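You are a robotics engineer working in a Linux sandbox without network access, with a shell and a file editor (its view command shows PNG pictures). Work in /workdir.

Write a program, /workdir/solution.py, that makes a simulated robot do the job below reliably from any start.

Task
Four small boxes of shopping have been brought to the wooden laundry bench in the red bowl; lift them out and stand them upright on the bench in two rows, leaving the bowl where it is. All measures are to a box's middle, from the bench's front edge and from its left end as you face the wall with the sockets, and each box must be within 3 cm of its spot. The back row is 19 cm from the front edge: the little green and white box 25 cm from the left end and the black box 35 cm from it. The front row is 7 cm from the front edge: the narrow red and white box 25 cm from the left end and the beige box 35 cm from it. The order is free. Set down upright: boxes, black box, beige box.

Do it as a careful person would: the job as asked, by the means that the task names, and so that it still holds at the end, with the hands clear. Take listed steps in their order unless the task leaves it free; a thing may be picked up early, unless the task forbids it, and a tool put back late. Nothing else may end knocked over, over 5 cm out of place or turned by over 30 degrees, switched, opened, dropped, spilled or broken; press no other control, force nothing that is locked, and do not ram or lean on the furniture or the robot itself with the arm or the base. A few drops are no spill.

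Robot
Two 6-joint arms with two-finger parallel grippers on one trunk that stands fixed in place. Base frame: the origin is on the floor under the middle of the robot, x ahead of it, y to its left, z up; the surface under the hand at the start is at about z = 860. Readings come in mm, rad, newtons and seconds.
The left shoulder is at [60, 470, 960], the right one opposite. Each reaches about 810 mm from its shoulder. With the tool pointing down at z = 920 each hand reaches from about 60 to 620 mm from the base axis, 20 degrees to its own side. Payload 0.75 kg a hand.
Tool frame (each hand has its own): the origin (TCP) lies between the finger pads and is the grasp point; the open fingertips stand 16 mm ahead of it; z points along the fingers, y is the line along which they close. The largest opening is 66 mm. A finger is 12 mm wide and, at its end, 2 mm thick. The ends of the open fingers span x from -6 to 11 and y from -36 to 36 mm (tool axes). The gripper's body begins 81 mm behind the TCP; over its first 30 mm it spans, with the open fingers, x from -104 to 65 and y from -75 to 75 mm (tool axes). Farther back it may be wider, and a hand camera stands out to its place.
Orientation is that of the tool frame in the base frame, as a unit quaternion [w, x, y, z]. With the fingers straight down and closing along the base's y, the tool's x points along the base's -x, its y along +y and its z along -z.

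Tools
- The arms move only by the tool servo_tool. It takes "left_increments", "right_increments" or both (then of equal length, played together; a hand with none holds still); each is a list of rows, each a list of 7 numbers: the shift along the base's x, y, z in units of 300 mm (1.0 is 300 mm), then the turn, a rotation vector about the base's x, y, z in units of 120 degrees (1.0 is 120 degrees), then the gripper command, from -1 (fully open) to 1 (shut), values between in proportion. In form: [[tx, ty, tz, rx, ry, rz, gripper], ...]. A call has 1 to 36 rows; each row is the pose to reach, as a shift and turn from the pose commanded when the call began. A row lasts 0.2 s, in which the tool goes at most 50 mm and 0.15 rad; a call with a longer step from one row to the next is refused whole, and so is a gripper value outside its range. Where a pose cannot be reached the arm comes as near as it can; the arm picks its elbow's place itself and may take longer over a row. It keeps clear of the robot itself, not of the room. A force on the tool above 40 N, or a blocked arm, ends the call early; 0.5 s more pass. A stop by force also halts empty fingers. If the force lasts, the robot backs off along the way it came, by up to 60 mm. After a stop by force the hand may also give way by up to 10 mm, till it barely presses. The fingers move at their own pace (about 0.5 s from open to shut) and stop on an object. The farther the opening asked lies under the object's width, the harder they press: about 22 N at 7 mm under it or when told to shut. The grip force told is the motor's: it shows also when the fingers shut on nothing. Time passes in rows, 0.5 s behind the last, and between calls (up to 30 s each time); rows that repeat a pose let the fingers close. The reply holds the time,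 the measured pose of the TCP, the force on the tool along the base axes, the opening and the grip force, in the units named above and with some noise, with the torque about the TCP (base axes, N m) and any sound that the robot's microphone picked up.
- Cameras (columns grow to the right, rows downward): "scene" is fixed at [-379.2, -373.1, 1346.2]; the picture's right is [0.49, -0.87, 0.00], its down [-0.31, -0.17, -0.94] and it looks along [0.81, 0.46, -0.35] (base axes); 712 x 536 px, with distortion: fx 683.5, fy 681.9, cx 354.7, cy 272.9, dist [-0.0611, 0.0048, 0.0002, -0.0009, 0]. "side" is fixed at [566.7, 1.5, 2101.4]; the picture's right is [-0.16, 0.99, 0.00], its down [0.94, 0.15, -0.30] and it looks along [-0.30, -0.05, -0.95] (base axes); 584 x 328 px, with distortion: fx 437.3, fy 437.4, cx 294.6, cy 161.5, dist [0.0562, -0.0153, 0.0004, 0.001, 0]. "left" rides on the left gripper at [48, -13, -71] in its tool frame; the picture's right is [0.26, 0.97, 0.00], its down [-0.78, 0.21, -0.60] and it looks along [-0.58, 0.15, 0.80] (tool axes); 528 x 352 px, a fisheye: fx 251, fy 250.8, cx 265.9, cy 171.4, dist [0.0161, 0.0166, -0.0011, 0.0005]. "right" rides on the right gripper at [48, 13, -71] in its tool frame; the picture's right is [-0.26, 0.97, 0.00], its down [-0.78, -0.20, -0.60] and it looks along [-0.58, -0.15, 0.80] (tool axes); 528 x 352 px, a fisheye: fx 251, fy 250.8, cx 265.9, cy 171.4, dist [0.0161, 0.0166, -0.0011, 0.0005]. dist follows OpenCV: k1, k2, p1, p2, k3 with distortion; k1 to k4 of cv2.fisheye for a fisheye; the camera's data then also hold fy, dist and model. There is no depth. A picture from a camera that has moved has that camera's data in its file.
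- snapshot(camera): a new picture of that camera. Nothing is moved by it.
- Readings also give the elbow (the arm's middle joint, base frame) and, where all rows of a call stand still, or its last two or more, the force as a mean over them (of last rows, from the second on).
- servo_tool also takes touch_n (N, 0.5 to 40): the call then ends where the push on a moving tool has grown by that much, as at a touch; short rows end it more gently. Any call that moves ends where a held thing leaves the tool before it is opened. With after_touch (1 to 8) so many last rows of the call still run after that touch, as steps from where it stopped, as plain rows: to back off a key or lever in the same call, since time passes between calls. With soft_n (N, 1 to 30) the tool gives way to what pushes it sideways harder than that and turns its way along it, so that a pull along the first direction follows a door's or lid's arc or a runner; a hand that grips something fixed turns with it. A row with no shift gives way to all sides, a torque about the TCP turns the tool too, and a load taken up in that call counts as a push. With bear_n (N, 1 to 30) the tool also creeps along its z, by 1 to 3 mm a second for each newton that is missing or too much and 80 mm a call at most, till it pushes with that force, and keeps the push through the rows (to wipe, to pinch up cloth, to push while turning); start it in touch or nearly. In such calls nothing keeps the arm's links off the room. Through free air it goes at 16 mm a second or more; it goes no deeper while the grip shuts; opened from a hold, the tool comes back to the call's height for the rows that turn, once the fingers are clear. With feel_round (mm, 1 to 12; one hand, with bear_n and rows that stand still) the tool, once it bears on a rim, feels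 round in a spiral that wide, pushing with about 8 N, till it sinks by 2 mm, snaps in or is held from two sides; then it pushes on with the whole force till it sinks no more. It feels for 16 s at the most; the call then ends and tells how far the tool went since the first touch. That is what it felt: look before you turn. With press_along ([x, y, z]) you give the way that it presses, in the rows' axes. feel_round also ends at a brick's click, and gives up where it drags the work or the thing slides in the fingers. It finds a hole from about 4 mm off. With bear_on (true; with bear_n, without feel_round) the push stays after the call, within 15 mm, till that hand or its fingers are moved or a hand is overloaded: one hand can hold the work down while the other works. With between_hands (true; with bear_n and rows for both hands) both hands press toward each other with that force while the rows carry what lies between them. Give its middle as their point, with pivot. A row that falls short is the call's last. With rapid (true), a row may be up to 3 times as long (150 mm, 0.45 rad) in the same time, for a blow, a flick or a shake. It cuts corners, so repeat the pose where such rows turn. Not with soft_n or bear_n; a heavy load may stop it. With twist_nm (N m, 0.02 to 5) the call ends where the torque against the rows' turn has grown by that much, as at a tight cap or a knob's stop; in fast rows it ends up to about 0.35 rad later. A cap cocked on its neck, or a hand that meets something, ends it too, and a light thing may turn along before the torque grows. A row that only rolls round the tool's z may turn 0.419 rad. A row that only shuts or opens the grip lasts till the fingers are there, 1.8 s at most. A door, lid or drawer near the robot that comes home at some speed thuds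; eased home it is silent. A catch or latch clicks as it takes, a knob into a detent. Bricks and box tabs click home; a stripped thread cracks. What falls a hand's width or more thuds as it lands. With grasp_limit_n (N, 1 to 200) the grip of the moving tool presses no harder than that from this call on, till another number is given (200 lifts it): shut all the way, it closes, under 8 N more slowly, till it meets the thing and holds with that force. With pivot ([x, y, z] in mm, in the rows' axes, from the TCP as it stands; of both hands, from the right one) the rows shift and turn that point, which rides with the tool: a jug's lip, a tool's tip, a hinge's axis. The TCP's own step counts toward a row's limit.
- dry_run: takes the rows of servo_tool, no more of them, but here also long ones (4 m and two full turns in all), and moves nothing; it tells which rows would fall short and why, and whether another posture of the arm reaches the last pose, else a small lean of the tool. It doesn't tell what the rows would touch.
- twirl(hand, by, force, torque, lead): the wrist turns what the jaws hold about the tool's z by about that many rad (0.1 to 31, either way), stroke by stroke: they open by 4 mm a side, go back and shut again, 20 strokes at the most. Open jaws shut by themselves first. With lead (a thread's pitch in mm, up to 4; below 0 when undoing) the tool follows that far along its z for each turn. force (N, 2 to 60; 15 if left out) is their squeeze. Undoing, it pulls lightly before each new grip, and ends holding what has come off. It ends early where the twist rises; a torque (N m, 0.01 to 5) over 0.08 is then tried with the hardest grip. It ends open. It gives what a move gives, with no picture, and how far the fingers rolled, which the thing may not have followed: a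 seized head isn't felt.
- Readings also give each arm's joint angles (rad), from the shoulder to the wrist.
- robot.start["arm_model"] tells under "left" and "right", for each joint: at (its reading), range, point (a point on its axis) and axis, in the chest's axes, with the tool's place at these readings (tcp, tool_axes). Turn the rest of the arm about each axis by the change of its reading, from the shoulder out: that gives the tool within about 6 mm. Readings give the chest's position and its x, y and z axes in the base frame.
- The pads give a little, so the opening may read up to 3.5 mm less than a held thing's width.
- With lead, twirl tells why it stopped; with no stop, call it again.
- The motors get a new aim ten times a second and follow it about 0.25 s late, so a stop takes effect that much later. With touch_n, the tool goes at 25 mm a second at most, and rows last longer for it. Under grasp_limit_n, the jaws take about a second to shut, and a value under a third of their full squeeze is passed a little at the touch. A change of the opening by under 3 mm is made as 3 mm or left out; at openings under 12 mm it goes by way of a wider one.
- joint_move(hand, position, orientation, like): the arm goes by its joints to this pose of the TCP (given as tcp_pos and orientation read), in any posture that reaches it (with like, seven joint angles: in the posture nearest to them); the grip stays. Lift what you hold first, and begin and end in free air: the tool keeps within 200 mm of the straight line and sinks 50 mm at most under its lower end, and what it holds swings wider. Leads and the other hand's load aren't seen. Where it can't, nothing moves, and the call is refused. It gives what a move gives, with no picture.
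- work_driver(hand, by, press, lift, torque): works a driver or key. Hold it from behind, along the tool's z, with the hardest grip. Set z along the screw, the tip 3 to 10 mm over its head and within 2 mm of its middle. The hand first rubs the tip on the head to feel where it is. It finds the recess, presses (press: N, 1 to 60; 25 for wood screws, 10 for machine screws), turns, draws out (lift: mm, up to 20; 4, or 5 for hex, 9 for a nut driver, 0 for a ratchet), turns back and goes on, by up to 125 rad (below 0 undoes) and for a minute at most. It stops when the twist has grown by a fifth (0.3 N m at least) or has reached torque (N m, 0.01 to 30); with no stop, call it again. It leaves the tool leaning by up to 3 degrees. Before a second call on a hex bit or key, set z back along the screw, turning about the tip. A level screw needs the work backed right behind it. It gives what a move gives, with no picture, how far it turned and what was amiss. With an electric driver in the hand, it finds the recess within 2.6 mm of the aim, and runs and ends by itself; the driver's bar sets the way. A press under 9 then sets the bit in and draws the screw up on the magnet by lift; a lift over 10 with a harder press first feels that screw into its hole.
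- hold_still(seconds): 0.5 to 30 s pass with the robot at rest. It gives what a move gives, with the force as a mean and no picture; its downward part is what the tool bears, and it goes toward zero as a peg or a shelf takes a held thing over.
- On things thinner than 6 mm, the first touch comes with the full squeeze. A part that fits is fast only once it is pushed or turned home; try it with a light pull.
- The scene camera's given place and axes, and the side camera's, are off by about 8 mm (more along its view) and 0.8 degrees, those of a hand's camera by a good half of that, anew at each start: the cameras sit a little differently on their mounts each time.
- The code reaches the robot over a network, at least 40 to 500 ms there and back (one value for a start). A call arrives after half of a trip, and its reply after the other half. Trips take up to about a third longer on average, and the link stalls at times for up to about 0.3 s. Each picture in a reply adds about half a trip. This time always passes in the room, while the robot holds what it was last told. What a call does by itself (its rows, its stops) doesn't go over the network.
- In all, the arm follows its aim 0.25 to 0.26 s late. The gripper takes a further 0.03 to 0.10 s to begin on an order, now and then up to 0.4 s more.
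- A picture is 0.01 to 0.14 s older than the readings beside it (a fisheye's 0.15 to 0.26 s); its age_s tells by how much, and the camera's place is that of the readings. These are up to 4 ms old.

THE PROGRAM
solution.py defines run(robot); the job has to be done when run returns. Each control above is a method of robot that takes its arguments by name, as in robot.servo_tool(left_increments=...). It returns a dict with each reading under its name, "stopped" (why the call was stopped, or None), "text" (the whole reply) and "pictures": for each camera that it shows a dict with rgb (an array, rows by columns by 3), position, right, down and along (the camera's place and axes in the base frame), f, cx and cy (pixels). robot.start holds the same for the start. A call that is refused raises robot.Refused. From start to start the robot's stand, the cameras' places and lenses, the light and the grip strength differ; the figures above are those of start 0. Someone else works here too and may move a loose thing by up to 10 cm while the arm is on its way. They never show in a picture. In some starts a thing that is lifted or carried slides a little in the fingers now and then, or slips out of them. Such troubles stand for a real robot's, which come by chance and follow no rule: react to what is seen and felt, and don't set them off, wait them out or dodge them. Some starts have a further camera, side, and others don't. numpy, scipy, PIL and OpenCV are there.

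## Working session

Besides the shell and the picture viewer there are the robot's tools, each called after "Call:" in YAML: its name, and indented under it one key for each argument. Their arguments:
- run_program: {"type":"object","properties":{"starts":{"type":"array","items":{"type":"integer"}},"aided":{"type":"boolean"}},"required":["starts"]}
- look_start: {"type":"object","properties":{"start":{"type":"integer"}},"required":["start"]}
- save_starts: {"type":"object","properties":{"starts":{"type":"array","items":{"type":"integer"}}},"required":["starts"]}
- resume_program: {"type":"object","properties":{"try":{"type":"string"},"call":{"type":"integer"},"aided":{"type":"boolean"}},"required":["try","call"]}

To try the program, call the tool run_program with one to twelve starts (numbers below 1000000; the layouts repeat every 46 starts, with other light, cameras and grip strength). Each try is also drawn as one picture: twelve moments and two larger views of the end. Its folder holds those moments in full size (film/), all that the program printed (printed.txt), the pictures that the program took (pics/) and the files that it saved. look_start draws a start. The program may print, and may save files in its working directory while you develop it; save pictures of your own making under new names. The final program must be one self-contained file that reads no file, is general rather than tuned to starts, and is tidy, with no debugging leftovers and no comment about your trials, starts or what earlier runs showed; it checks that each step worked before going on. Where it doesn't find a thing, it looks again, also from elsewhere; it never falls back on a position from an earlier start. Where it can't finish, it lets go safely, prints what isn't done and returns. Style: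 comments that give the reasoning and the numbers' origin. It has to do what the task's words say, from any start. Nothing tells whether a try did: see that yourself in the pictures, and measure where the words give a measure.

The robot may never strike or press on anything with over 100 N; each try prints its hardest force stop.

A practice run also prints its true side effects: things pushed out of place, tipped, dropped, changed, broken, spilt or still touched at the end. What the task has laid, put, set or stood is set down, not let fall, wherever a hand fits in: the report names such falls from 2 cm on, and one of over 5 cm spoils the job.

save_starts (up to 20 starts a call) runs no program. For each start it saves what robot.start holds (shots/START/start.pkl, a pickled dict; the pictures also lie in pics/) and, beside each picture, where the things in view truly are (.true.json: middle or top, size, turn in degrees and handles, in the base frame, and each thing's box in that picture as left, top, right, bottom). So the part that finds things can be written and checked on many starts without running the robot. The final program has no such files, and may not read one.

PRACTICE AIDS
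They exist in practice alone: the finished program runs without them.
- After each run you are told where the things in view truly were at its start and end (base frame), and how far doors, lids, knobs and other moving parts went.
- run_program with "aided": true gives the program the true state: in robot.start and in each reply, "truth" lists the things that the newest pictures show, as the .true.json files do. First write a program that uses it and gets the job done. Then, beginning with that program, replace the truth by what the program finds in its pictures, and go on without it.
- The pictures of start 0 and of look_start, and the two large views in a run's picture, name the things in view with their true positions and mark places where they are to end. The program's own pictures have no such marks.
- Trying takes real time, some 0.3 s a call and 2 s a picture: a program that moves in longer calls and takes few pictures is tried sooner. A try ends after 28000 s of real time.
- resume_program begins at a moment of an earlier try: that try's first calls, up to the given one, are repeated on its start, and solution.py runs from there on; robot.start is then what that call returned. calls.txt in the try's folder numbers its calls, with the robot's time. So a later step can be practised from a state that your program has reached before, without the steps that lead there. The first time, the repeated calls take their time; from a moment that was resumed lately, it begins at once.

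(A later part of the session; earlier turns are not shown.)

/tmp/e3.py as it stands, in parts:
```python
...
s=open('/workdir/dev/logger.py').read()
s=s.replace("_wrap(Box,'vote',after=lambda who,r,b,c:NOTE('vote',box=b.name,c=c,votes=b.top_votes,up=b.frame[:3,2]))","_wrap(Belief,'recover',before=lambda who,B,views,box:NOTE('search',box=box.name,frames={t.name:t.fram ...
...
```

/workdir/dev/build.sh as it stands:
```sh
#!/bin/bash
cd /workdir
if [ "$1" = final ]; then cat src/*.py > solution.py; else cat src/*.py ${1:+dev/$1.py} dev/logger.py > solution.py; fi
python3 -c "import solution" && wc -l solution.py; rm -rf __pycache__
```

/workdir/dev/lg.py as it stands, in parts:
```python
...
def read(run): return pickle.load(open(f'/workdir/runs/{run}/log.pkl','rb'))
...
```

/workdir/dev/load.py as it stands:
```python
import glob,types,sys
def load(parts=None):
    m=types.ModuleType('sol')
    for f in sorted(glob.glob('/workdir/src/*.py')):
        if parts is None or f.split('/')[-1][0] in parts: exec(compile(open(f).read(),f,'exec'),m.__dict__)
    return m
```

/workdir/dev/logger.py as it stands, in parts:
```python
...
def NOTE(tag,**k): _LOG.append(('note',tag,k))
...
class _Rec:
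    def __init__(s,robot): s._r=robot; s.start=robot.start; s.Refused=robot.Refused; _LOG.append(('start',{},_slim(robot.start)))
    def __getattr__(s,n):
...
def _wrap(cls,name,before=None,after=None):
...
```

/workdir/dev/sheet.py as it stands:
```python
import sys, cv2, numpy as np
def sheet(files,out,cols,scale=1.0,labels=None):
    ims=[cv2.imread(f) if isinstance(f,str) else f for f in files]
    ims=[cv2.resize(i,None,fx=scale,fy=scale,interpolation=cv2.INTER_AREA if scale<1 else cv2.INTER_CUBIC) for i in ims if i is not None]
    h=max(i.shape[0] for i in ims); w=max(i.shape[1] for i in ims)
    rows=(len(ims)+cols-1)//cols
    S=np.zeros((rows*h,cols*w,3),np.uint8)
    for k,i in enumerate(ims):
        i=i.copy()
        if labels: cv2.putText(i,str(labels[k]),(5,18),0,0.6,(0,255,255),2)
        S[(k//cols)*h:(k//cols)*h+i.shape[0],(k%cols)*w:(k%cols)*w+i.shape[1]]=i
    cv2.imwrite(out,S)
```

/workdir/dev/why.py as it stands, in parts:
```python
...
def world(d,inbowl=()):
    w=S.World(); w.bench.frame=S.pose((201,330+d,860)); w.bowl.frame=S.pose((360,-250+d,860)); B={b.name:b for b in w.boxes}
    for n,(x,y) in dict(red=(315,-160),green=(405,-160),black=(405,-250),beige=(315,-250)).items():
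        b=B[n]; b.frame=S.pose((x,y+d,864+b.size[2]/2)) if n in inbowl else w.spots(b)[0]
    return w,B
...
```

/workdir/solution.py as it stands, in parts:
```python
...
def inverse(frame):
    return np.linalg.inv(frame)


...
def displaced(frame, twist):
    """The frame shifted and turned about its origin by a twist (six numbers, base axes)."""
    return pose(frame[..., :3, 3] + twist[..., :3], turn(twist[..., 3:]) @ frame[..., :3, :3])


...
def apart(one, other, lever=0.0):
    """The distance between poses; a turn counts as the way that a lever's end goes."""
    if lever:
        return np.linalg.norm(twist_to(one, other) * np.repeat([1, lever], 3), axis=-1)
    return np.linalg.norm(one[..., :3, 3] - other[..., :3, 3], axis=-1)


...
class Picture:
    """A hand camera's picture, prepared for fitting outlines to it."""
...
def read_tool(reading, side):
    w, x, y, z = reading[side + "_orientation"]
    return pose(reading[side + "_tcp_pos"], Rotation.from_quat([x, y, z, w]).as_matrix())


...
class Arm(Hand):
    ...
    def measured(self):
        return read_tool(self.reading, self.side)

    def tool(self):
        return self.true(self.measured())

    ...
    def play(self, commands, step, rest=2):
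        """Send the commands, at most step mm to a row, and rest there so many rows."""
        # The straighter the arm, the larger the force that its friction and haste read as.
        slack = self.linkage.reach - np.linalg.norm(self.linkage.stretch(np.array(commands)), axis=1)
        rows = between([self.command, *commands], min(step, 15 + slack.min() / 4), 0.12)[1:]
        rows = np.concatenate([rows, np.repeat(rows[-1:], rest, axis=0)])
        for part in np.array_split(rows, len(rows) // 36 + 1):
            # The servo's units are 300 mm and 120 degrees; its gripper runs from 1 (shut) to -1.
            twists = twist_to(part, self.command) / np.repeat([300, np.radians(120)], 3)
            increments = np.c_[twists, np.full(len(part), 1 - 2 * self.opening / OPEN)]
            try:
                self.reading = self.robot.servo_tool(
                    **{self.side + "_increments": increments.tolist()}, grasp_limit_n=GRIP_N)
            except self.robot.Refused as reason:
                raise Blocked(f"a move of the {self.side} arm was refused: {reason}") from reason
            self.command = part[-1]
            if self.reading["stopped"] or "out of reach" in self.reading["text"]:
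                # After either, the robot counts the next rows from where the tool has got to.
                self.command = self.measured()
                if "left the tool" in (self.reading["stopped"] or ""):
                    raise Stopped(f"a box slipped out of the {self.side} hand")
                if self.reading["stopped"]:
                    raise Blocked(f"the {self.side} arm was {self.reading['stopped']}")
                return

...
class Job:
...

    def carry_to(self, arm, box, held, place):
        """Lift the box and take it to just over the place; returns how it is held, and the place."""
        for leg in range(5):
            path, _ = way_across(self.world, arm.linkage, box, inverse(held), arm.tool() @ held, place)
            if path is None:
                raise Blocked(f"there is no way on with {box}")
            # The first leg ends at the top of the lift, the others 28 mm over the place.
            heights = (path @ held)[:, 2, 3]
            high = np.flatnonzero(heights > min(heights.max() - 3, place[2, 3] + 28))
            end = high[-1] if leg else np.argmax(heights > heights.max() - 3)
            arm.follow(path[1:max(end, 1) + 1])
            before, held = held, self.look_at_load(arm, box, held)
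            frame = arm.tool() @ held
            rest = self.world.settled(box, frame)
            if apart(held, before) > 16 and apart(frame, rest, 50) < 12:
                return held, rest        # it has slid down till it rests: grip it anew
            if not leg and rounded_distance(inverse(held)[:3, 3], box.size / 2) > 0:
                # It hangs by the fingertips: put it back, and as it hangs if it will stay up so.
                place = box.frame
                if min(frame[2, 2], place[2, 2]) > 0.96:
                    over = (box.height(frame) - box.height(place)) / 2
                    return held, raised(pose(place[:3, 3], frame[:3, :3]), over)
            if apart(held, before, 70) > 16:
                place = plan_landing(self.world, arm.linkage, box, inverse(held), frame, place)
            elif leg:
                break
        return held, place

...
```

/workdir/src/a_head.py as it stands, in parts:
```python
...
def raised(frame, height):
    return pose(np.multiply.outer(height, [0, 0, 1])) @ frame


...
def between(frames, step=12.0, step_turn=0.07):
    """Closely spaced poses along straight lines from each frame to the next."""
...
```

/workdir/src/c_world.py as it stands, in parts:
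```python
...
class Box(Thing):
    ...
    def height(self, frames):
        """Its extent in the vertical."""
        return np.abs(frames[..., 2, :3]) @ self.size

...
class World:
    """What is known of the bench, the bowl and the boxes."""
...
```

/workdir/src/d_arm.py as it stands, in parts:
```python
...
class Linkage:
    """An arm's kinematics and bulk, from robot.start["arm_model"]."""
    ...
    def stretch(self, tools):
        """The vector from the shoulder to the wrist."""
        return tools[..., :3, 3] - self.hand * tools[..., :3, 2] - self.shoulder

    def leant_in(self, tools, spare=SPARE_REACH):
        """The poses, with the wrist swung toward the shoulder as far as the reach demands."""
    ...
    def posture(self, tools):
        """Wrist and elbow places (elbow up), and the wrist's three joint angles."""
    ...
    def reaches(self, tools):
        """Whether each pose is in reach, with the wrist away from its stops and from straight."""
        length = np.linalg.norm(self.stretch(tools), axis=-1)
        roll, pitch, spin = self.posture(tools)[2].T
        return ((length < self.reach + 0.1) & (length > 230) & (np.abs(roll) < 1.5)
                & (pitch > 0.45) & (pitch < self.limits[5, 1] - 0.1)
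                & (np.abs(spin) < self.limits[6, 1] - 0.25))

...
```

```bash
cd /workdir; cp solution.py /tmp/final_v1.py; rm -rf src_old9; cp -r src src_old9; dev/build.sh; python3 - <<'EOF'
from PIL import Image, ImageDraw
names=['095','100','103','108','119','121']
W=Image.new('RGB',(528*3,352*2))
for k,n in enumerate(names):
    im=Image.open(f'runs/038_start141/pics/{n}_right.png').convert('RGB'); ImageDraw.Draw(im).text((4,4),n,fill='yellow'); W.paste(im,(528*(k%3),352*(k//3)))
W.save('view/a.png')
import json
for n in names: print(n,json.load(open(f'runs/038_start141/pics/{n}_right.json'))['position'])
EOF
```

```text
1808 solution.py
095 [393.2, -256.9, 997.3]
100 [392.7, -235.0, 950.7]
103 [394.3, -232.8, 1044.4]
108 [223.3, 18.6, 1007.3]
119 [204.5, 40.6, 1074.7]
121 [272.9, -48.0, 1124.8]
```

View /workdir/view/a.png

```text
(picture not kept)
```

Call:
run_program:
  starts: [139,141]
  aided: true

```text
start 139: the program ran to its end; ended at 596 s after 221 calls; force stops 0; side effects: none; picture: runs/039_start139/film.png
truly, at the start (base frame, mm): laces box middle [315.0, -60.0, 924.0], turned -90.0 degrees; floss box middle [405.0, -60.0, 899.0], turned -90.0 degrees; black dye box middle [405.0, -150.0, 914.0], turned -90.0 degrees; plasters box middle [315.0, -150.0, 914.0], turned -90.0 degrees; washing up bowl middle [360.0, -150.0, 935.0], turned 0.0 degrees; comb middle [520.0, 70.0, 862.0], turned -90.0 degrees; folded glasses middle [570.0, 290.0, 881.0], turned -90.0 degrees; wristwatch middle [620.0, 120.0, 865.0], turned -90.0 degrees; toothbrush middle [620.0, -143.0, 869.0], turned 180.0 degrees; ultrasonic cleaner start button middle [712.0, 200.0, 915.0], slid to -0.0 (shut 0.0, open 3.0); sponge middle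 [643.0, 371.0, 876.0]
truly, at the end (base frame, mm): laces box middle [270.0, 183.0, 920.0], turned 180.0 degrees; laundry bench top [441.0, -470.0, 860.0], turned -90.0 degrees; floss box middle [392.0, 178.0, 895.0], turned 91.0 degrees; black dye box middle [391.0, 77.0, 910.0], turned -90.0 degrees; plasters box middle [271.0, 74.0, 910.0], turned -90.0 degrees; washing up bowl middle [360.0, -150.0, 935.0], turned 0.0 degrees; comb middle [520.0, 70.0, 862.0], turned -90.0 degrees; rechargeable battery middle [565.0, -340.0, 885.0], turned -90.0 degrees; rechargeable battery middle [580.0, -380.0, 885.0], turned -90.0 degrees; handkerchief middle [554.0, -515.0, 861.0], its own corners [[469.0, -426.0, 862.0], [465.0, -589.0, 862.0], [629.0, -599.0, 861.0], [634.0, -434.0, 862.0]], 100% lying open; folded glasses middle [570.0, 290.0, 881.0], turned -90.0 degrees; wristwatch middle [620.0, 120.0, 865.0], turned -90.0 degrees; electric toothbrush head middle [675.0, -575.0, 1065.0], turned to -0.0 degrees (shut 0.0, open 360.0); electric toothbrush middle [685.0, -575.0, 965.0], turned -90.0 degrees; ultrasonic cleaner start button middle [712.0, 200.0, 915.0], slid to -0.0 (shut 0.0, open 3.0)
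truly, parts that move: ultrasonic cleaner start button slides from 0 (shut) to 3 (open) mm: -0 at the start, -0 to -0 on the way, -0 at the end; bathroom door handle turns from 0 (shut) to 40 (open) degrees: -0 at the start, -0 to -0 on the way, -0 at the end; bathroom door turns from 0 (shut) to 100 (open) degrees: 92 at the start, 92 to 92 on the way, 92 at the end; ultraviolet steriliser start button slides from 0 (shut) to 3 (open) mm: -0 at the start, -0 to -0 on the way, -0 at the end; battery charger contact lid turns from 0 (shut) to 160 (open) degrees: -0 at the start, -0 to -0 on the way, -0 at the end; ultraviolet steriliser lid turns from 0 (shut) to 100 (open) degrees: -0 at the start, -0 to -0 on the way, -0 at the end; ultrasonic cleaner lid turns from 0 (shut) to 100 (open) degrees: -0 at the start, -0 to -0 on the way, -0 at the end; laundry bench left top drawer slides from 0 (shut) to 390 (open) mm: 0 at the start, 0 to 0 on the way, 0 at the end
All four boxes stand on their spots.

start 141: the program ran to its end; ended at 354 s after 150 calls; force stops 0; side effects: none; picture: runs/039_start141/film.png
truly, at the start (base frame, mm): laces box middle [315.0, -160.0, 924.0], turned -90.0 degrees; laundry bench top [441.0, -570.0, 860.0], turned -90.0 degrees; floss box middle [405.0, -160.0, 899.0], turned -90.0 degrees; black dye box middle [405.0, -250.0, 914.0], turned -90.0 degrees; plasters box middle [315.0, -250.0, 914.0], turned -90.0 degrees; washing up bowl middle [360.0, -250.0, 935.0], turned 0.0 degrees; comb middle [520.0, -30.0, 862.0], turned -90.0 degrees; rechargeable battery middle [580.0, -480.0, 885.0], turned -90.0 degrees; toothbrush middle [620.0, -243.0, 869.0], turned 180.0 degrees; folded glasses middle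 [570.0, 190.0, 881.0], turned -90.0 degrees; wristwatch middle [620.0, 20.0, 865.0], turned -90.0 degrees; ultraviolet steriliser start button middle [707.0, -240.0, 900.0], slid to -0.0 (shut 0.0, open 3.0); handkerchief middle [554.0, -615.0, 861.0], its own corners [[469.0, -526.0, 862.0], [465.0, -689.0, 862.0], [629.0, -699.0, 861.0], [634.0, -534.0, 862.0]], 100% lying open; battery charger contact lid middle [755.0, -420.0, 930.0], turned to -0.0 degrees (shut 0.0, open 160.0); laundry bench left top drawer middle [399.0, 25.0, 659.0], slid to 0.0 (shut 0.0, open 390.0); battery charger middle [751.0, -420.0, 896.0], turned -90.0 degrees
truly, at the end (base frame, mm): laces box middle [269.0, 77.0, 920.0], turned 180.0 degrees; laundry bench top [441.0, -570.0, 860.0], turned -90.0 degrees; floss box middle [391.0, 79.0, 895.0], turned 90.0 degrees; black dye box middle [392.0, -23.0, 910.0], turned -90.0 degrees; plasters box middle [272.0, -23.0, 910.0], turned -90.0 degrees; washing up bowl middle [360.0, -250.0, 935.0], turned 0.0 degrees; rechargeable battery middle [565.0, -440.0, 885.0], turned -90.0 degrees; rechargeable battery middle [580.0, -400.0, 885.0], turned -90.0 degrees; rechargeable battery middle [580.0, -480.0, 885.0], turned -90.0 degrees; comb middle [520.0, -30.0, 862.0], turned -90.0 degrees; folded glasses middle [570.0, 190.0, 881.0], turned -90.0 degrees; handkerchief middle [554.0, -615.0, 861.0], its own corners [[469.0, -526.0, 862.0], [465.0, -689.0, 862.0], [629.0, -699.0, 861.0], [634.0, -534.0, 862.0]], 100% lying open; toothbrush middle [620.0, -243.0, 869.0], turned 180.0 degrees; wristwatch middle [620.0, 20.0, 865.0], turned -90.0 degrees; electric toothbrush head middle [675.0, -675.0, 1065.0], turned to -0.0 degrees (shut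 0.0, open 360.0)
truly, parts that move: ultraviolet steriliser start button slides from 0 (shut) to 3 (open) mm: -0 at the start, -0 to -0 on the way, -0 at the end; battery charger contact lid turns from 0 (shut) to 160 (open) degrees: -0 at the start, -0 to -0 on the way, -0 at the end; laundry bench left top drawer slides from 0 (shut) to 390 (open) mm: 0 at the start, 0 to 0 on the way, 0 at the end; ultrasonic cleaner start button slides from 0 (shut) to 3 (open) mm: -0 at the start, -0 to -0 on the way, -0 at the end; bathroom door handle turns from 0 (shut) to 40 (open) degrees: -0 at the start, -0 to -0 on the way, -0 at the end; door latch bolt slides from 0 (shut) to 9 (open) mm: -0 at the start, -0 to -0 on the way, -0 at the end; bathroom door turns from 0 (shut) to 100 (open) degrees: 92 at the start, 92 to 92 on the way, 92 at the end; ultraviolet steriliser lid turns from 0 (shut) to 100 (open) degrees: -0 at the start, -0 to -0 on the way, -0 at the end
All four boxes stand on their spots.
```

```bash
cd /workdir; cat dev/lg.py; cat runs/038_start141/pics/103_right.json; cat dev/show.py | head -60
```

```text
import sys,pickle,numpy as np,cv2
sys.path.insert(0,'/workdir/dev')
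from sheet import sheet
np.set_printoptions(precision=1,suppress=True,linewidth=220)
def read(run): return pickle.load(open(f'/workdir/runs/{run}/log.pkl','rb'))
def snaps(run):
    out=[];tag='';last=None;call=-1
    for e in read(run):
        if e[0]=='note':
            if e[1]=='snap': tag=e[2]['what']
            continue
        call+=1
        if e[0]=='snapshot':
            c=e[1]['camera']; p=dict(e[2]['pictures'][c]); p['rgb']=cv2.imdecode(p.pop('png'),1)
            out.append(dict(tag=tag,side=c,pic=p,reading=last,truth=e[2].get('truth'),call=call)); tag=''
        elif 'left_tcp_pos' in e[2]: last=e[2]
    return out
if __name__=='__main__':
    S=snaps(sys.argv[1]); a,b=int(sys.argv[2]),int(sys.argv[3]); sc=float(sys.argv[4]) if len(sys.argv)>4 else .7
    sheet([s['pic']['rgb'][...,::-1] for s in S[a:b]],'/workdir/view/a.png',int(1900//(528*sc)),sc,[f"{a+k} {s['side'][0]} {s['tag']}" for k,s in enumerate(S[a:b])])
{"position": [394.3, -232.8, 1044.4], "right": [-0.9578, 0.2297, 0.1727], "down": [0.2621, 0.4521, 0.8526], "along": [0.1178, 0.8619, -0.4932], "f": 251.0, "cx": 265.9, "cy": 171.4, "fy": 250.8, "dist": [0.0161, 0.0166, -0.0011, 0.0005], "model": "fisheye", "age_s": 0.256}import sys
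sys.path.insert(0,'/workdir/dev')
from load import *
from lg import *
S=load('abcde')
NAMES={'black':'black dye box','red':'laces box','green':'floss box','beige':'plasters box'}
def desc(T):
    y=T[:3,1]; yaw=np.degrees(np.arctan2(-y[0],y[1])); lean=np.degrees(np.arcsin(np.clip(-T[2,0],-1,1)))
    return f'{T[:3,3].round()} y{yaw:.0f} l{lean:.0f}'
K=np.array([1,1,1,57.3,57.3,57.3])
def lines(run):
    truth={};snap=-1;call=-1;t=0
    for e in read(run):
        if e[0]!='note':
            call+=1; t=e[2].get('time',t)
            if e[0]=='snapshot': snap+=1
            fresh={x['name']:x for x in e[2].get('truth') or []}; truth.update(fresh)
            if e[2].get('stopped') or 'out of reach' in e[2].get('text',''): yield 'x',f"   !! call {call} {(e[2].get('stopped') or 'out of reach')[:90]} "
            if 'heard' in e[2].get('text','') or 'sound' in e[2].get('text',''): yield 'x',f"   !! call {call} "+str([l for l in e[2]['text'].split('\n') if 'sound' in l or 'heard' in l])
            continue
        k=e[2]
        if e[1]=='look':
            o=''
            for n in k['seen']:
                f=k['frames'][n]
                if f is None: continue
                o+=f" {n}{(f[:2,3]-truth[NAMES[n]]['centre'][:2]).round()}" if n in NAMES and NAMES[n] in truth else f" {n}{f[:2,3].round()}"
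            bad=' '.join(f"{'S' if x[5] else '?'}{x[0]}:{x[1]},q{x[2]:.2f},l{x[3]:.1f},d{x[4]:.0f}" for x in k['sight'] if (not x[6] and x[1]>20 and not x[5]) or (x[5] and x[6] and 'find' not in k['where']))
            yield 'L' if k.get('doubted') else 'l',f"  #{snap} {k['side'][0]} {k['where']}:{o} {bad} {k.get('doubted') or ''}"
        if e[1]=='step': yield 's',f"      step {k['where']} miss {(k['local']*K).round(1)} dz {k['miss'][2]:.1f} lead {(k['lead']*K).round()}"
        if e[1]=='transfer': yield 't',f"[{call}] t={t:.0f} {k['box']} {k['side']} room {k['room']:.0f} {desc(k['take'])} -> {desc(k['put'])}"
        if e[1]=='hand':
            tr=truth.get(NAMES[k['box']]) if NAMES[k['box']] in fresh else None; f=k['tool']@k['after']
            yield 'H' if S.apart(k['after'],k['before'],70)>7 or (tr and (np.linalg.norm(f[:3,3]-tr['centre'])>10 or tr['tilt']>10)) else 'h',f"  #{snap} hand w{k['width']} change {(S.twist_to(k['after'],k['before'])*K).round(1)} tilt {np.degrees(np.arccos(min(1,abs(f[2,2])))):.0f}"+(f" err {(f[:3,3]-tr['centre']).round()} truetilt {tr['tilt']}" if tr else '')
        if e[1]=='recover':
            f=k['frame']; tr=truth.get(NAMES[k['box']])
            yield 'r',f"      recover {k['box']} true {tr and tr['centre']} tilt {tr and tr['tilt']} high {tr and np.diff(tr['foot_top_z'])} "+('NOT FOUND' if f is None else f"err {(f[:3,3]-tr['centre']).round() if tr else ''} up {f[2,:3].round(1)} votes {np.round(k['votes'],2).tolist()}")
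        if e[1]=='stopped': yield 'x',f"   ** [{call}] {k['why']}"
    yield 'x',f'end t={t:.0f} calls {call} pictures {snap+1}'
def pics(run,ids,scale=.9,out='a'):
    L=read(run); ims=[];snap=-1; w=S.World(); 
    for i,e in enumerate(L):
        if e[0]=='snapshot':
            snap+=1
            if snap not in ids: continue
            p=dict(list(e[2]['pictures'].values())[0]); p['rgb']=cv2.imdecode(p['png'],1); P=S.Picture(p)
            im=(255*(p['rgb'][...,::-1]/255.)**.7).astype(np.uint8).copy()
            n=L[i+1] if i+1<len(L) else ('',)
            def draw(o,F,c):
                for x in P.trace(F,o)[0][o.facing(F)>.1]: cv2.circle(im,(int(x[0]*16),int(x[1]*16)),16,c,-1,cv2.LINE_AA,4)
            if n[0]=='note' and n[1]=='look':
                k=n[2]
                for t in w.things:
                    f=k['frames'][t.name]
                    if f is not None: draw(t.outline((S.inverse(f)@k['camera'])[:3,3]),S.inverse(k['camera'])@f,(0,255,0) if t.name in k['seen'] else (255,0,255))
            if n[0]=='note' and n[1]=='hand': k=n[2]; draw(S.Box(k['box']).edges,S.inverse(k['mount'])@k['after'],(0,255,255))
            ims.append((im,snap))
    sheet([i for i,k in ims],f'/workdir/view/{out}.png',int(1910//(528*scale)),scale,[k for i,k in ims])
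if __name__=='__main__':
    if sys.argv[2]=='p':
```

```bash
cd /workdir; cat dev/load.py; cat > dev/picreplay.py <<'EOF'
"""Replay a logger-free run from its pictures alone, with an ideal servo. usage: RUN LOGRUN OUT"""
import sys,glob,json,os,importlib.util,pickle
sys.path.insert(0,'/workdir/dev')
from lg import *
run,logrun,out=sys.argv[1:4]
src=open(f'/workdir/runs/{run}/solution.py').read() if len(sys.argv)<5 else ''.join(open(f).read() for f in sorted(glob.glob('/workdir/src/*.py')))
import types
S=types.ModuleType('S'); exec(compile(src+open('/workdir/dev/logger.py').read(),'sol','exec'),S.__dict__)
def pic(f):
    d=json.load(open(f[:-4]+'.json')); d['rgb']=cv2.imread(f)[...,::-1].copy(); return d
start=dict(read(logrun)[0][2]); start.pop('truth',None)
start['pictures']={s:pic(f'/workdir/runs/{run}/pics/000_{s}.png') for s in('left','right')}
files=[f for f in sorted(glob.glob(f'/workdir/runs/{run}/pics/*.png')) if '/000_' not in f]
class Done(BaseException): pass
class R:
    class Refused(Exception): pass
    def __init__(s): s.start=start; s.r=dict(start); s.r['pictures']={}; s.r['text']=''; s.r['stopped']=None; s.k=0; s.last=None
    def set(s,side,T):
        x,y,z,w=S.Rotation.from_matrix(T[:3,:3]).as_quat(); s.r=dict(s.r); s.r[side+'_tcp_pos']=T[:3,3].tolist(); s.r[side+'_orientation']=[w,x,y,z]
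    def servo_tool(s,**k):
        side='left' if 'left_increments' in k else 'right'; row=np.array(k[side+'_increments'][-1]); arm=ARMS[side]
        T=S.displaced(arm.command,row[:6]*np.repeat([300,np.radians(120)],3)); s.set(side,T)
        s.r[side+'_width']=(1-row[6])*33 if row[6]<1 else HELD[0]
        return s.r
    def snapshot(s,camera):
        if s.k>=len(files): raise Done()
        f=files[s.k]; s.k+=1
        if camera not in f: print('out of step at',f); raise Done()
        d=pic(f); arm=ARMS[camera]; T=S.Picture(d).read_pose@S.inverse(arm.read_mount)
        off=S.apart(T,arm.measured())
        if off>30: print('  picture',s.k-1,os.path.basename(f),'is',round(off),'mm from the ideal pose',arm.measured()[:3,3],T[:3,3])
        s.set(camera,T); arm.reading=s.r; arm.command=T
        return dict(s.r,pictures={camera:d})
ARMS={}; HELD=[0]
S._wrap(S.Arm,'__init__',after=lambda who,r,a,*x:ARMS.__setitem__(a.side,a))
S._wrap(S.Job,'pinch',before=lambda who,job,arm,box:HELD.__setitem__(0,np.abs((S.inverse(arm.tool())@box.frame)[1,:3]).round()@box.size-1))
_wa=S.way_across
def wa(world,linkage,box,grip,start,place):
    r=_wa(world,linkage,box,grip,start,place)
    if sys._getframe(1).f_code.co_name=='carry_to':
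        S.NOTE('way',frames={t.name:t.frame for t in world.things},box=box.name,side=linkage.side,grip=grip,start=start,place=place,give=world.give)
        print('way',box.name,'room',round(r[1],1),'top',None if r[0] is None else (r[0]@S.inverse(grip))[:,2,3].max().round())
    return r
S.way_across=wa
os.makedirs(f'/workdir/runs/{out}',exist_ok=True); os.chdir(f'/workdir/runs/{out}')
try: S.run(R())
except Done: pass
EOF
export OMP_NUM_THREADS=1; (timeout 500 python3 dev/picreplay.py 038_start141 039_start141 r141 > /tmp/r141.txt 2>&1 &  timeout 500 python3 dev/picreplay.py 038_start139 039_start139 r139 > /tmp/r139.txt 2>&1; wait); cat /tmp/r141.txt; echo; cat /tmp/r139.txt
```

```text
import glob,types,sys
def load(parts=None):
    m=types.ModuleType('sol')
    for f in sorted(glob.glob('/workdir/src/*.py')):
        if parts is None or f.split('/')[-1][0] in parts: exec(compile(open(f).read(),f,'exec'),m.__dict__)
    return m
sol:1415: RuntimeWarning: divide by zero encountered in scalar divide
way black room 17.1 top 1108.0
way black room 13.9 top 1108.0
way red room 22.0 top 1117.0
way red room 22.0 top 1118.0
way green room 8.3 top 1090.0
  picture 26 103_right.png is 99 mm from the ideal pose [ 404.9 -161.5 1097.7] [ 403.3 -159.8  998.8]
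way green room -8.0 top 1011.0
  picture 28 119_right.png is 57 mm from the ideal pose [231.6 -26.2 966.9] [ 230.4  -24.1 1023.4]
  picture 35 139_right.png is 182 mm from the ideal pose [ 265.5  -37.  1069.8] [ 256.5 -218.4 1088.2]
  picture 36 141_right.png is 164 mm from the ideal pose [ 289.8  -91.4 1061.2] [ 327.7 -246.3 1101.1]
  picture 37 143_right.png is 264 mm from the ideal pose [ 276.7  -53.5 1070. ] [ 307.2 -315.8 1085.2]
  picture 38 146_right.png is 47 mm from the ideal pose [ 256.4 -214.1 1080.9] [ 301.1 -214.6 1093.8]
  picture 39 148_right.png is 46 mm from the ideal pose [ 326.6 -245.7 1094. ] [ 370.7 -243.3 1106.9]
  picture 40 150_right.png is 49 mm from the ideal pose [ 304.2 -317.2 1081.9] [ 352.9 -313.6 1086.7]
out of step at /workdir/runs/038_start141/pics/154_left.png

sol:1415: RuntimeWarning: divide by zero encountered in scalar divide
way black room 20.1 top 1105.0
way black room 20.6 top 1106.0
Trying again: the black box is not where it was.
way red room 17.3 top 1117.0
way red room 14.6 top 1118.0
way red room 22.0 top 965.0
way red room 22.0 top 966.0
  picture 37 145_left.png is 49 mm from the ideal pose [257.5 177.5 985.1] [268.4 177.9 937. ]
Trying again: the red box is not where it was.
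  picture 39 151_left.png is 203 mm from the ideal pose [ 211.4  145.2 1085.5] [304.4 284.3 971.4]
  picture 40 159_left.png is 136 mm from the ideal pose [ 280.6  173.4 1097.8] [ 304.9  271.2 1006.1]
out of step at /workdir/runs/038_start139/pics/163_right.png
```

```bash
cd /workdir; export OMP_NUM_THREADS=1; python3 dev/show.py r139 txrHLlh | cut -c1-220; python3 - <<'EOF'
import glob,json
for k,f in enumerate(f for f in sorted(glob.glob('runs/038_start139/pics/*.json')) if '/000_' not in f): print(k,f.split('/')[-1][:-5],json.load(open(f))['position'],end=' | ')
EOF
```

```text
  #0 l find_bench<work: bench[206. 424.]  
  #1 l find_bench<work: bench[205. 424.]  
  #2 l find_bench<work: bench[205. 429.]  
  #3 l find_bench<work: bench[204. 430.]  
  #4 r find_bowl<work: bowl[ 359. -161.]  
  #5 r find_bowl<work: bowl[ 363. -147.] black[ 408. -144.] red[315. -61.] green[404. -56.] beige[ 320. -149.]  
  #6 r find_bowl<work: bowl[ 364. -146.] black[ 410. -144.] red[315. -60.] green[403. -55.] beige[ 321. -149.]  
  #7 r find_bowl<work: bowl[ 366. -144.] bench[201. 427.] black[ 412. -144.] red[320. -57.] green[410. -55.] beige[ 323. -145.]  
[18] t=0 black right room 12 [ 412. -144.  927.] y91 l20 -> [247. 122. 923.] y90 l20
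  #8 r check_way<reach_for: bowl[ 366. -144.] bench[200. 428.] black[ 411. -144.] red[320. -57.] beige[ 322. -145.]  
  #9 r check_way<reach_for: black[ 412. -143.] beige[ 323. -145.]  
  #10 r check_way<reach_for: black[ 412. -143.] beige[ 323. -145.]  
  #11 r reach_for<move: black[ 412. -143.]  
  #12 hand w49.0 change [ 0.2 -0.1  0.6 -0.  -1.1 -0.2] tilt 2
  #13 hand w49.0 change [ 0.   0.  -0.1  0.  -0.1 -0. ] tilt 3
  #14 r set_down<deliver: bench[200. 430.] black[251. 125.]  
[42] t=0 black left room 22 [251. 125. 923.] y-89 l15 -> [394.  83. 923.] y-89 l15
  #15 l check_way<reach_for: bowl[ 364. -146.] black[248. 124.]  
  #16 l check_way<reach_for: bowl[ 364. -146.] bench[199. 432.] ?black:47,q0.09,l0.5,d0 ['black']
   ** [48] ('the black box is not where it was',)
  #17 l survey<find_boxes: bench[199. 430.] red[319. -57.]  ['black']
  #18 l survey<find_boxes: bench[200. 430.]  ['black']
  #19 l survey<find_boxes: bowl[ 364. -145.]  ['black']
      recover black true None tilt None high None err  up [0. 0. 1.] votes [1.19, 0.0, 0.0]
[56] t=0 red right room 16 [319. -58. 953.] y91 l25 -> [248. 126. 949.] y90 l25
  #20 r check_way<reach_for: bowl[ 364. -146.] bench[200. 430.] red[318. -58.] green[408. -56.]  
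  #21 r check_way<reach_for: red[318. -58.] green[408. -56.]  
  #22 r check_way<reach_for: red[319. -58.] green[408. -56.]  
  #23 r reach_for<move: red[318. -58.] green[408. -56.]  
  #24 hand w49.0 change [-2.1 -0.2 -1.7  0.2  0.  -0.2] tilt 2
  #25 hand w49.0 change [-0.2 -0.1  0.   0.1 -0.2 -0.1] tilt 2
  #26 r set_down<deliver: bench[200. 431.] black[276.  41.] red[249. 125.]  
[80] t=0 red left room 22 [249. 125. 936.] y-90 l15 -> [272. 181. 936.] y-180 l15
  #27 l check_way<reach_for: bowl[ 363. -146.] black[275.  41.] red[248. 125.] beige[ 319. -147.]  
  #28 l check_way<reach_for: bowl[ 363. -146.] bench[200. 431.] black[275.  41.] red[248. 125.]  
  #29 l check_way<reach_for: bowl[ 363. -146.] black[275.  41.] red[248. 125.]  
  #30 l reach_for<move: red[248. 124.]  
  #31 hand w49.0 change [ 0.1 -0.1 -2.   0.1 -0.   0.1] tilt 3
  #32 hand w49.0 change [-0.3 -0.   0.5  0.1  0.5  0.2] tilt 1
  #33 l set_down<deliver: bench[201. 431.] black[275.  40.] red[271. 180.]  
[105] t=0 red left room 22 [271. 180. 936.] y-0 l15 -> [427. 382. 936.] y0 l15
  #34 l check_way<reach_for: bench[202. 430.] red[271. 179.]  
  #35 l check_way<reach_for: bench[202. 430.] red[271. 179.]  
  #36 l check_way<reach_for: red[271. 179.]  
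  #37 l check_way<reach_for: red[272. 179.]  
  #38 l check_way<reach_for: ?red:39,q0.22,l0.1,d1 ['red']
   ** [116] ('the red box is not where it was',)
  #39 l survey<find_boxes: ?bench:28,q0.42,l0.6,d0 ['red']
  #40 l survey<find_boxes: bench[202. 430.]  ['red']
end t=0 calls 123 pictures 41
0 004_left [270.1, 244.2, 1197.5] | 1 007_left [265.2, 351.6, 1073.5] | 2 010_left [272.8, 323.0, 1069.2] | 3 013_left [257.7, 345.0, 1186.5] | 4 017_right [291.3, -187.5, 1249.2] | 5 019_right [266.8, -142.8, 1218.8] | 6 022_right [311.7, -192.9, 1212.7] | 7 024_right [345.9, -214.7, 1215.1] | 8 027_right [406.5, -242.3, 1114.4] | 9 029_right [403.7, -244.0, 1051.1] | 10 033_right [400.6, -235.3, 1030.2] | 11 038_right [402.4, -214.6, 981.3] | 12 042_right [404.9, -215.6, 1174.5] | 13 047_right [241.6, 51.5, 1011.8] | 14 056_right [241.4, 33.0, 1021.1] | 15 062_left [237.7, 210.4, 1125.7] | 16 065_left [232.8, 204.9, 1058.6] | 17 070_left [139.8, 45.5, 1135.4] | 18 072_left [224.8, 117.2, 1170.0] | 19 075_left [215.7, 244.4, 1134.9] | 20 079_right [313.8, -166.7, 1111.6] | 21 081_right [313.2, -166.0, 1074.2] | 22 085_right [313.2, -157.0, 1044.9] | 23 089_right [312.0, -132.4, 997.4] | 24 093_right [312.9, -132.6, 1189.7] | 25 095_right [241.0, 47.7, 1019.6] | 26 103_right [242.1, 21.1, 1035.3] | 27 108_left [235.9, 208.0, 1125.5] | 28 111_left [234.0, 206.3, 1070.1] | 29 114_left [233.1, 198.1, 1041.4] | 30 118_left [233.0, 184.2, 990.4] | 31 122_left [232.5, 184.1, 1026.5] | 32 124_left [330.3, 188.8, 1030.4] | 33 132_left [351.3, 189.9, 1056.0] | 34 136_left [275.3, 93.9, 1124.2] | 35 138_left [277.6, 93.7, 1071.8] | 36 141_left [279.9, 98.6, 1035.9] | 37 145_left [279.5, 112.3, 993.1] | 38 149_left [278.3, 112.9, 1026.8] | 39 151_left [317.2, 220.7, 1029.4] | 40 159_left [317.4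, 207.8, 1064.4] | 41 163_right [401.7, -165.9, 1109.8] | 42 165_right [402.4, -165.5, 1027.3] | 43 168_right [400.7, -154.5, 998.1] | 44 172_right [398.7, -132.7, 949.9] | 45 176_right [401.2, -132.2, 1140.5] | 46 179_right [223.6, 80.5, 976.8] | 47 186_right [214.7, 54.8, 986.5] | 48 191_left [255.0, 241.2, 1122.3] | 49 193_left [255.2, 239.4, 1040.5] | 50 196_left [251.6, 232.4, 1008.5] | 51 200_left [248.5, 217.6, 959.1] | 52 204_left [248.8, 218.9, 1032.7] | 53 206_left [378.5, 238.3, 997.1] | 54 213_left [380.1, 256.6, 1019.1] | 55 216_left [395.6, 292.4, 1115.7] | 56 218_left [391.4, 291.7, 1066.5] | 57 221_left [383.6, 292.3, 1042.3] | 58 226_left [369.3, 291.5, 991.3] | 59 229_left [369.5, 291.9, 1027.5] | 60 231_left [335.0, 189.1, 1030.3] | 61 239_left [352.7, 187.1, 1056.6] | 62 243_left [200.9, -16.2, 1154.5] | 63 245_left [187.4, 51.4, 1143.3] | 64 247_left [241.1, 157.6, 1129.9] | 65 250_left [200.9, -14.1, 1154.6] | 66 252_left [216.3, 45.7, 1165.4] | 67 254_left [239.8, 159.5, 1128.9] | 
```

View /workdir/runs/038_start139/film.png

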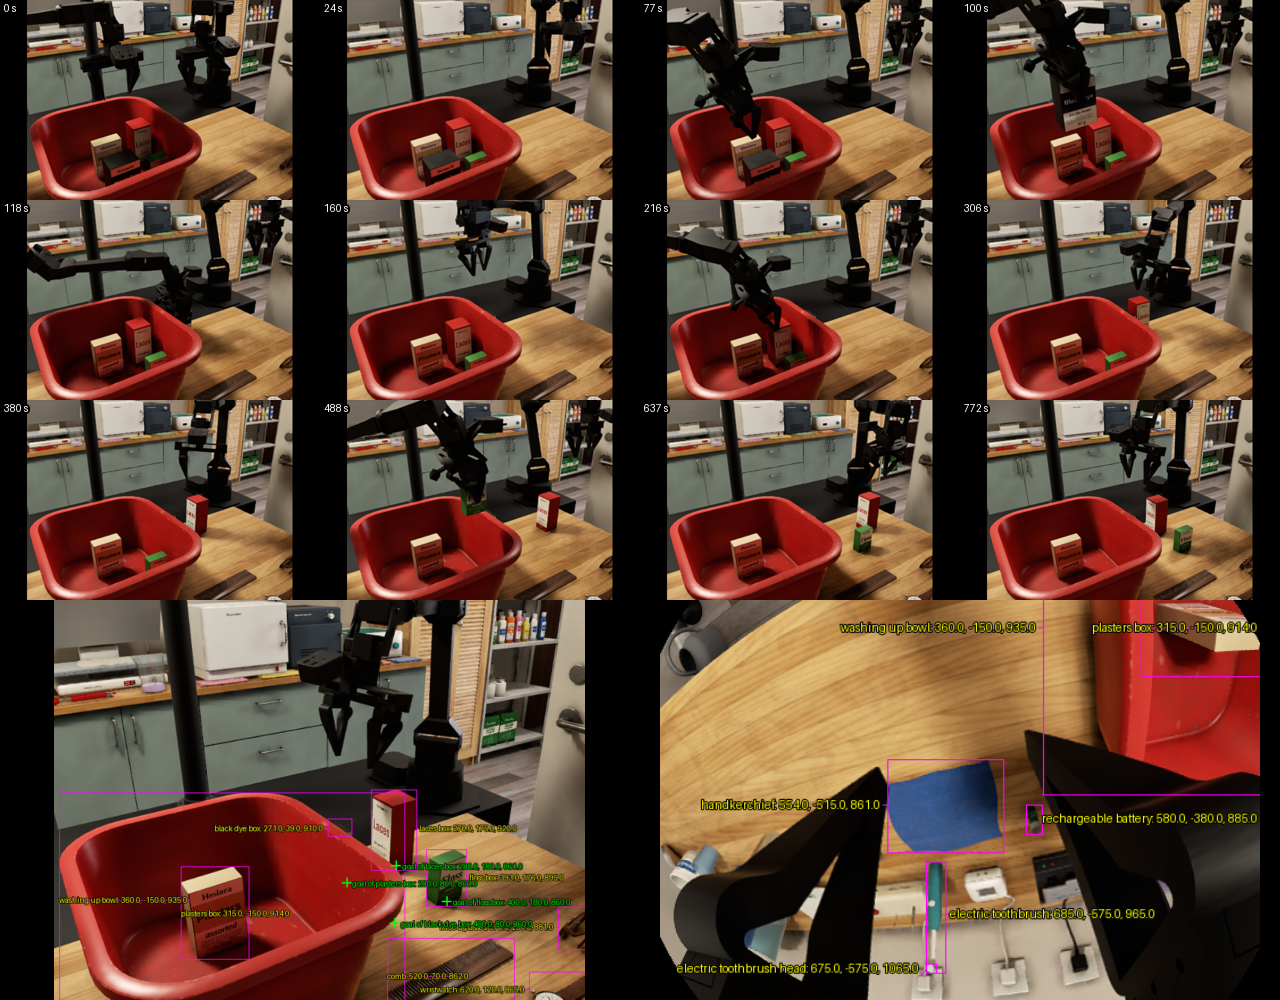

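```bash
cd /workdir; export OMP_NUM_THREADS=1; cat dev/fullplan.py; cat > /tmp/w141.py <<'EOF'
import sys; sys.path.insert(0,'/workdir/dev')
from load import *; from lg import *
S=load('abcde')
L=read('r141'); st=L[0][2]
ways=[e[2] for e in L if e[0]=='note' and e[1]=='way']
tr=[e[2] for e in L if e[0]=='note' and e[1]=='transfer']
print(tr[2])
for k in ways[4:6]:
    w=S.World()
    for t in w.things: t.frame=k['frames'][t.name]
    box=[b for b in w.boxes if b.name==k['box']][0]; lk=S.Linkage(k['side'],st); start,place,grip=k['start'],k['place'],k['grip']
    print(start[:3,3],place[:3,3], 'limits',lk.limits[4:].round(2).tolist())
    for lift in (45, 80, 115, 145, 170, 195):
        level = S.BENCH_Z + lift + max(box.height(start), box.height(place)) / 2
        frames = S.between([start, S.raised(start, max(level - start[2, 3], 0)), S.raised(place, level - place[2, 3]), place])
        tools = lk.leant_in(frames @ grip); J=lk.posture(tools)[2]
        print(lift, lk.reaches(tools).mean().round(2), 'roll %.2f pitch %.2f..%.2f spin %.2f len %.0f'%(np.abs(J[:,0]).max(),J[:,1].min(),J[:,1].max(),np.abs(J[:,2]).max(),np.linalg.norm(lk.stretch(tools),axis=1).min()))
EOF
python3 /tmp/w141.py
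```

```text
"""Planning-only run-through after a random fall: fullplan.py SEED N [bowl|bench]"""
import sys,pickle,time
sys.path.insert(0,'/workdir/dev')
from load import *
import numpy as np
S=load('abcde')
np.set_printoptions(precision=0,suppress=True,linewidth=200)
st=pickle.load(open('shots/0/start.pkl','rb'))
L=[S.Linkage(h,st) for h in('left','right')]
names=['black','red','green','beige']
for trial in range(int(sys.argv[1]),int(sys.argv[2])):
    rng=np.random.default_rng(trial); inb=trial%2==0
    d=rng.choice([0,50,100]); k=rng.integers(4)
    w=S.World(); w.bench.frame=S.pose((201,330+d,860)); w.bowl.frame=S.pose((360,-250+d,860)); B={b.name:b for b in w.boxes}
    for n,(x,y) in dict(red=(315,-160),green=(405,-160),black=(405,-250),beige=(315,-250)).items():
        b=B[n]; b.frame=S.pose((x,y+d,864+b.size[2]/2)) if names.index(n)>=k else w.spots(b)[0]
    b=B[names[k]]; home=b.frame[:3,3].copy()
    while True:
        att=[*S.LYING,S.HEADLONG[0],np.eye(3)][rng.choice(6,p=[.16,.16,.16,.16,.06,.3])]
        if b.name in('black','beige') and abs(att[2,0])>.5: continue
        xy=home[:2]+rng.normal(0,35 if abs(att[2,2])<.5 else 18,2) if inb else (rng.uniform(240,450),rng.uniform(-100,130)+d)
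        b.frame=w.settled(b,S.pose((*xy,0),S.yawed(rng.uniform(-4,4))@att)); off=w.bowl.offset(b.frame[None,:3,3])[0]
        if w.box_room(b,b.frame[None])[0]>0 and (off<45 if inb else off>80): break
    o=f"{trial} d{d} {b.name} {b.frame[:2,3]} up{b.frame[2,:3]} top {np.degrees(np.arctan2(b.frame[1,2],b.frame[0,2])):.0f} {'bowl' if inb else 'bench'} gap {w.box_room(b,b.frame[None])[0]:.0f}:"
    t=time.time()
    for j in range(14):
        waiting=[x for x in w.boxes if not(x.upright() and S.apart(x.frame,w.spots(x)[0])<1)]
        if not waiting or (b not in waiting and not any(w.ground(x.frame[None,:3,3])[0]==860 for x in waiting) and 'beige' in [x.name for x in waiting]): o+=' DONE'; break
        m=S.next_move(w,L,waiting)
        if not m: o+=' NONE'; break
        x,tr=m; o+=f" {x.name[:2]}{tr.linkage.side[0]}{tr.room(w,x):.0f}{'^' if tr.place[2,2]>.9 else '_'}"; x.frame=tr.place
    print(o,'%.0fs'%(time.time()-t),flush=True)
{'box': 'green', 'side': 'right', 'room': np.float64(9.198230462781254), 'take': array([[   0. ,   -1. ,   -0. ,  403.4],
       [  -0.9,   -0. ,    0.4, -160.3],
       [  -0.4,    0. ,   -0.9,  908.1],
       [   0. ,    0. ,    0. ,    1. ]]), 'put': array([[ -0.5,   0.9,   0.2, 245.9],
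       [  0.8,   0.5,  -0.4, -54.4],
       [ -0.4,   0. ,  -0.9, 904.1],
       [  0. ,   0. ,   0. ,   1. ]])}
[ 402. -160.  899.] [245.7 -54.9 895. ] limits [[-3.05, 3.05], [-1.83, 2.2], [-3.05, 3.05]]
45 1.0 roll 0.48 pitch 0.72..1.70 spin 2.37 len 404
80 1.0 roll 0.48 pitch 0.83..1.80 spin 2.37 len 419
115 1.0 roll 0.48 pitch 0.91..1.91 spin 2.37 len 431
145 1.0 roll 0.48 pitch 0.91..2.02 spin 2.37 len 431
170 0.99 roll 0.48 pitch 0.91..2.10 spin 2.37 len 431
195 1.0 roll 0.48 pitch 0.91..2.10 spin 2.37 len 431
[ 400.3 -159.6  991.3] [245.7 -54.9 895. ] limits [[-3.05, 3.05], [-1.83, 2.2], [-3.05, 3.05]]
45 1.0 roll 0.44 pitch 0.86..1.71 spin 2.37 len 423
80 1.0 roll 0.43 pitch 0.89..1.81 spin 2.37 len 429
115 1.0 roll 0.43 pitch 0.97..1.92 spin 2.37 len 442
145 1.0 roll 0.43 pitch 1.07..2.03 spin 2.37 len 459
170 0.98 roll 0.43 pitch 1.15..2.10 spin 2.37 len 474
195 0.98 roll 0.44 pitch 1.22..2.10 spin 2.37 len 475
```

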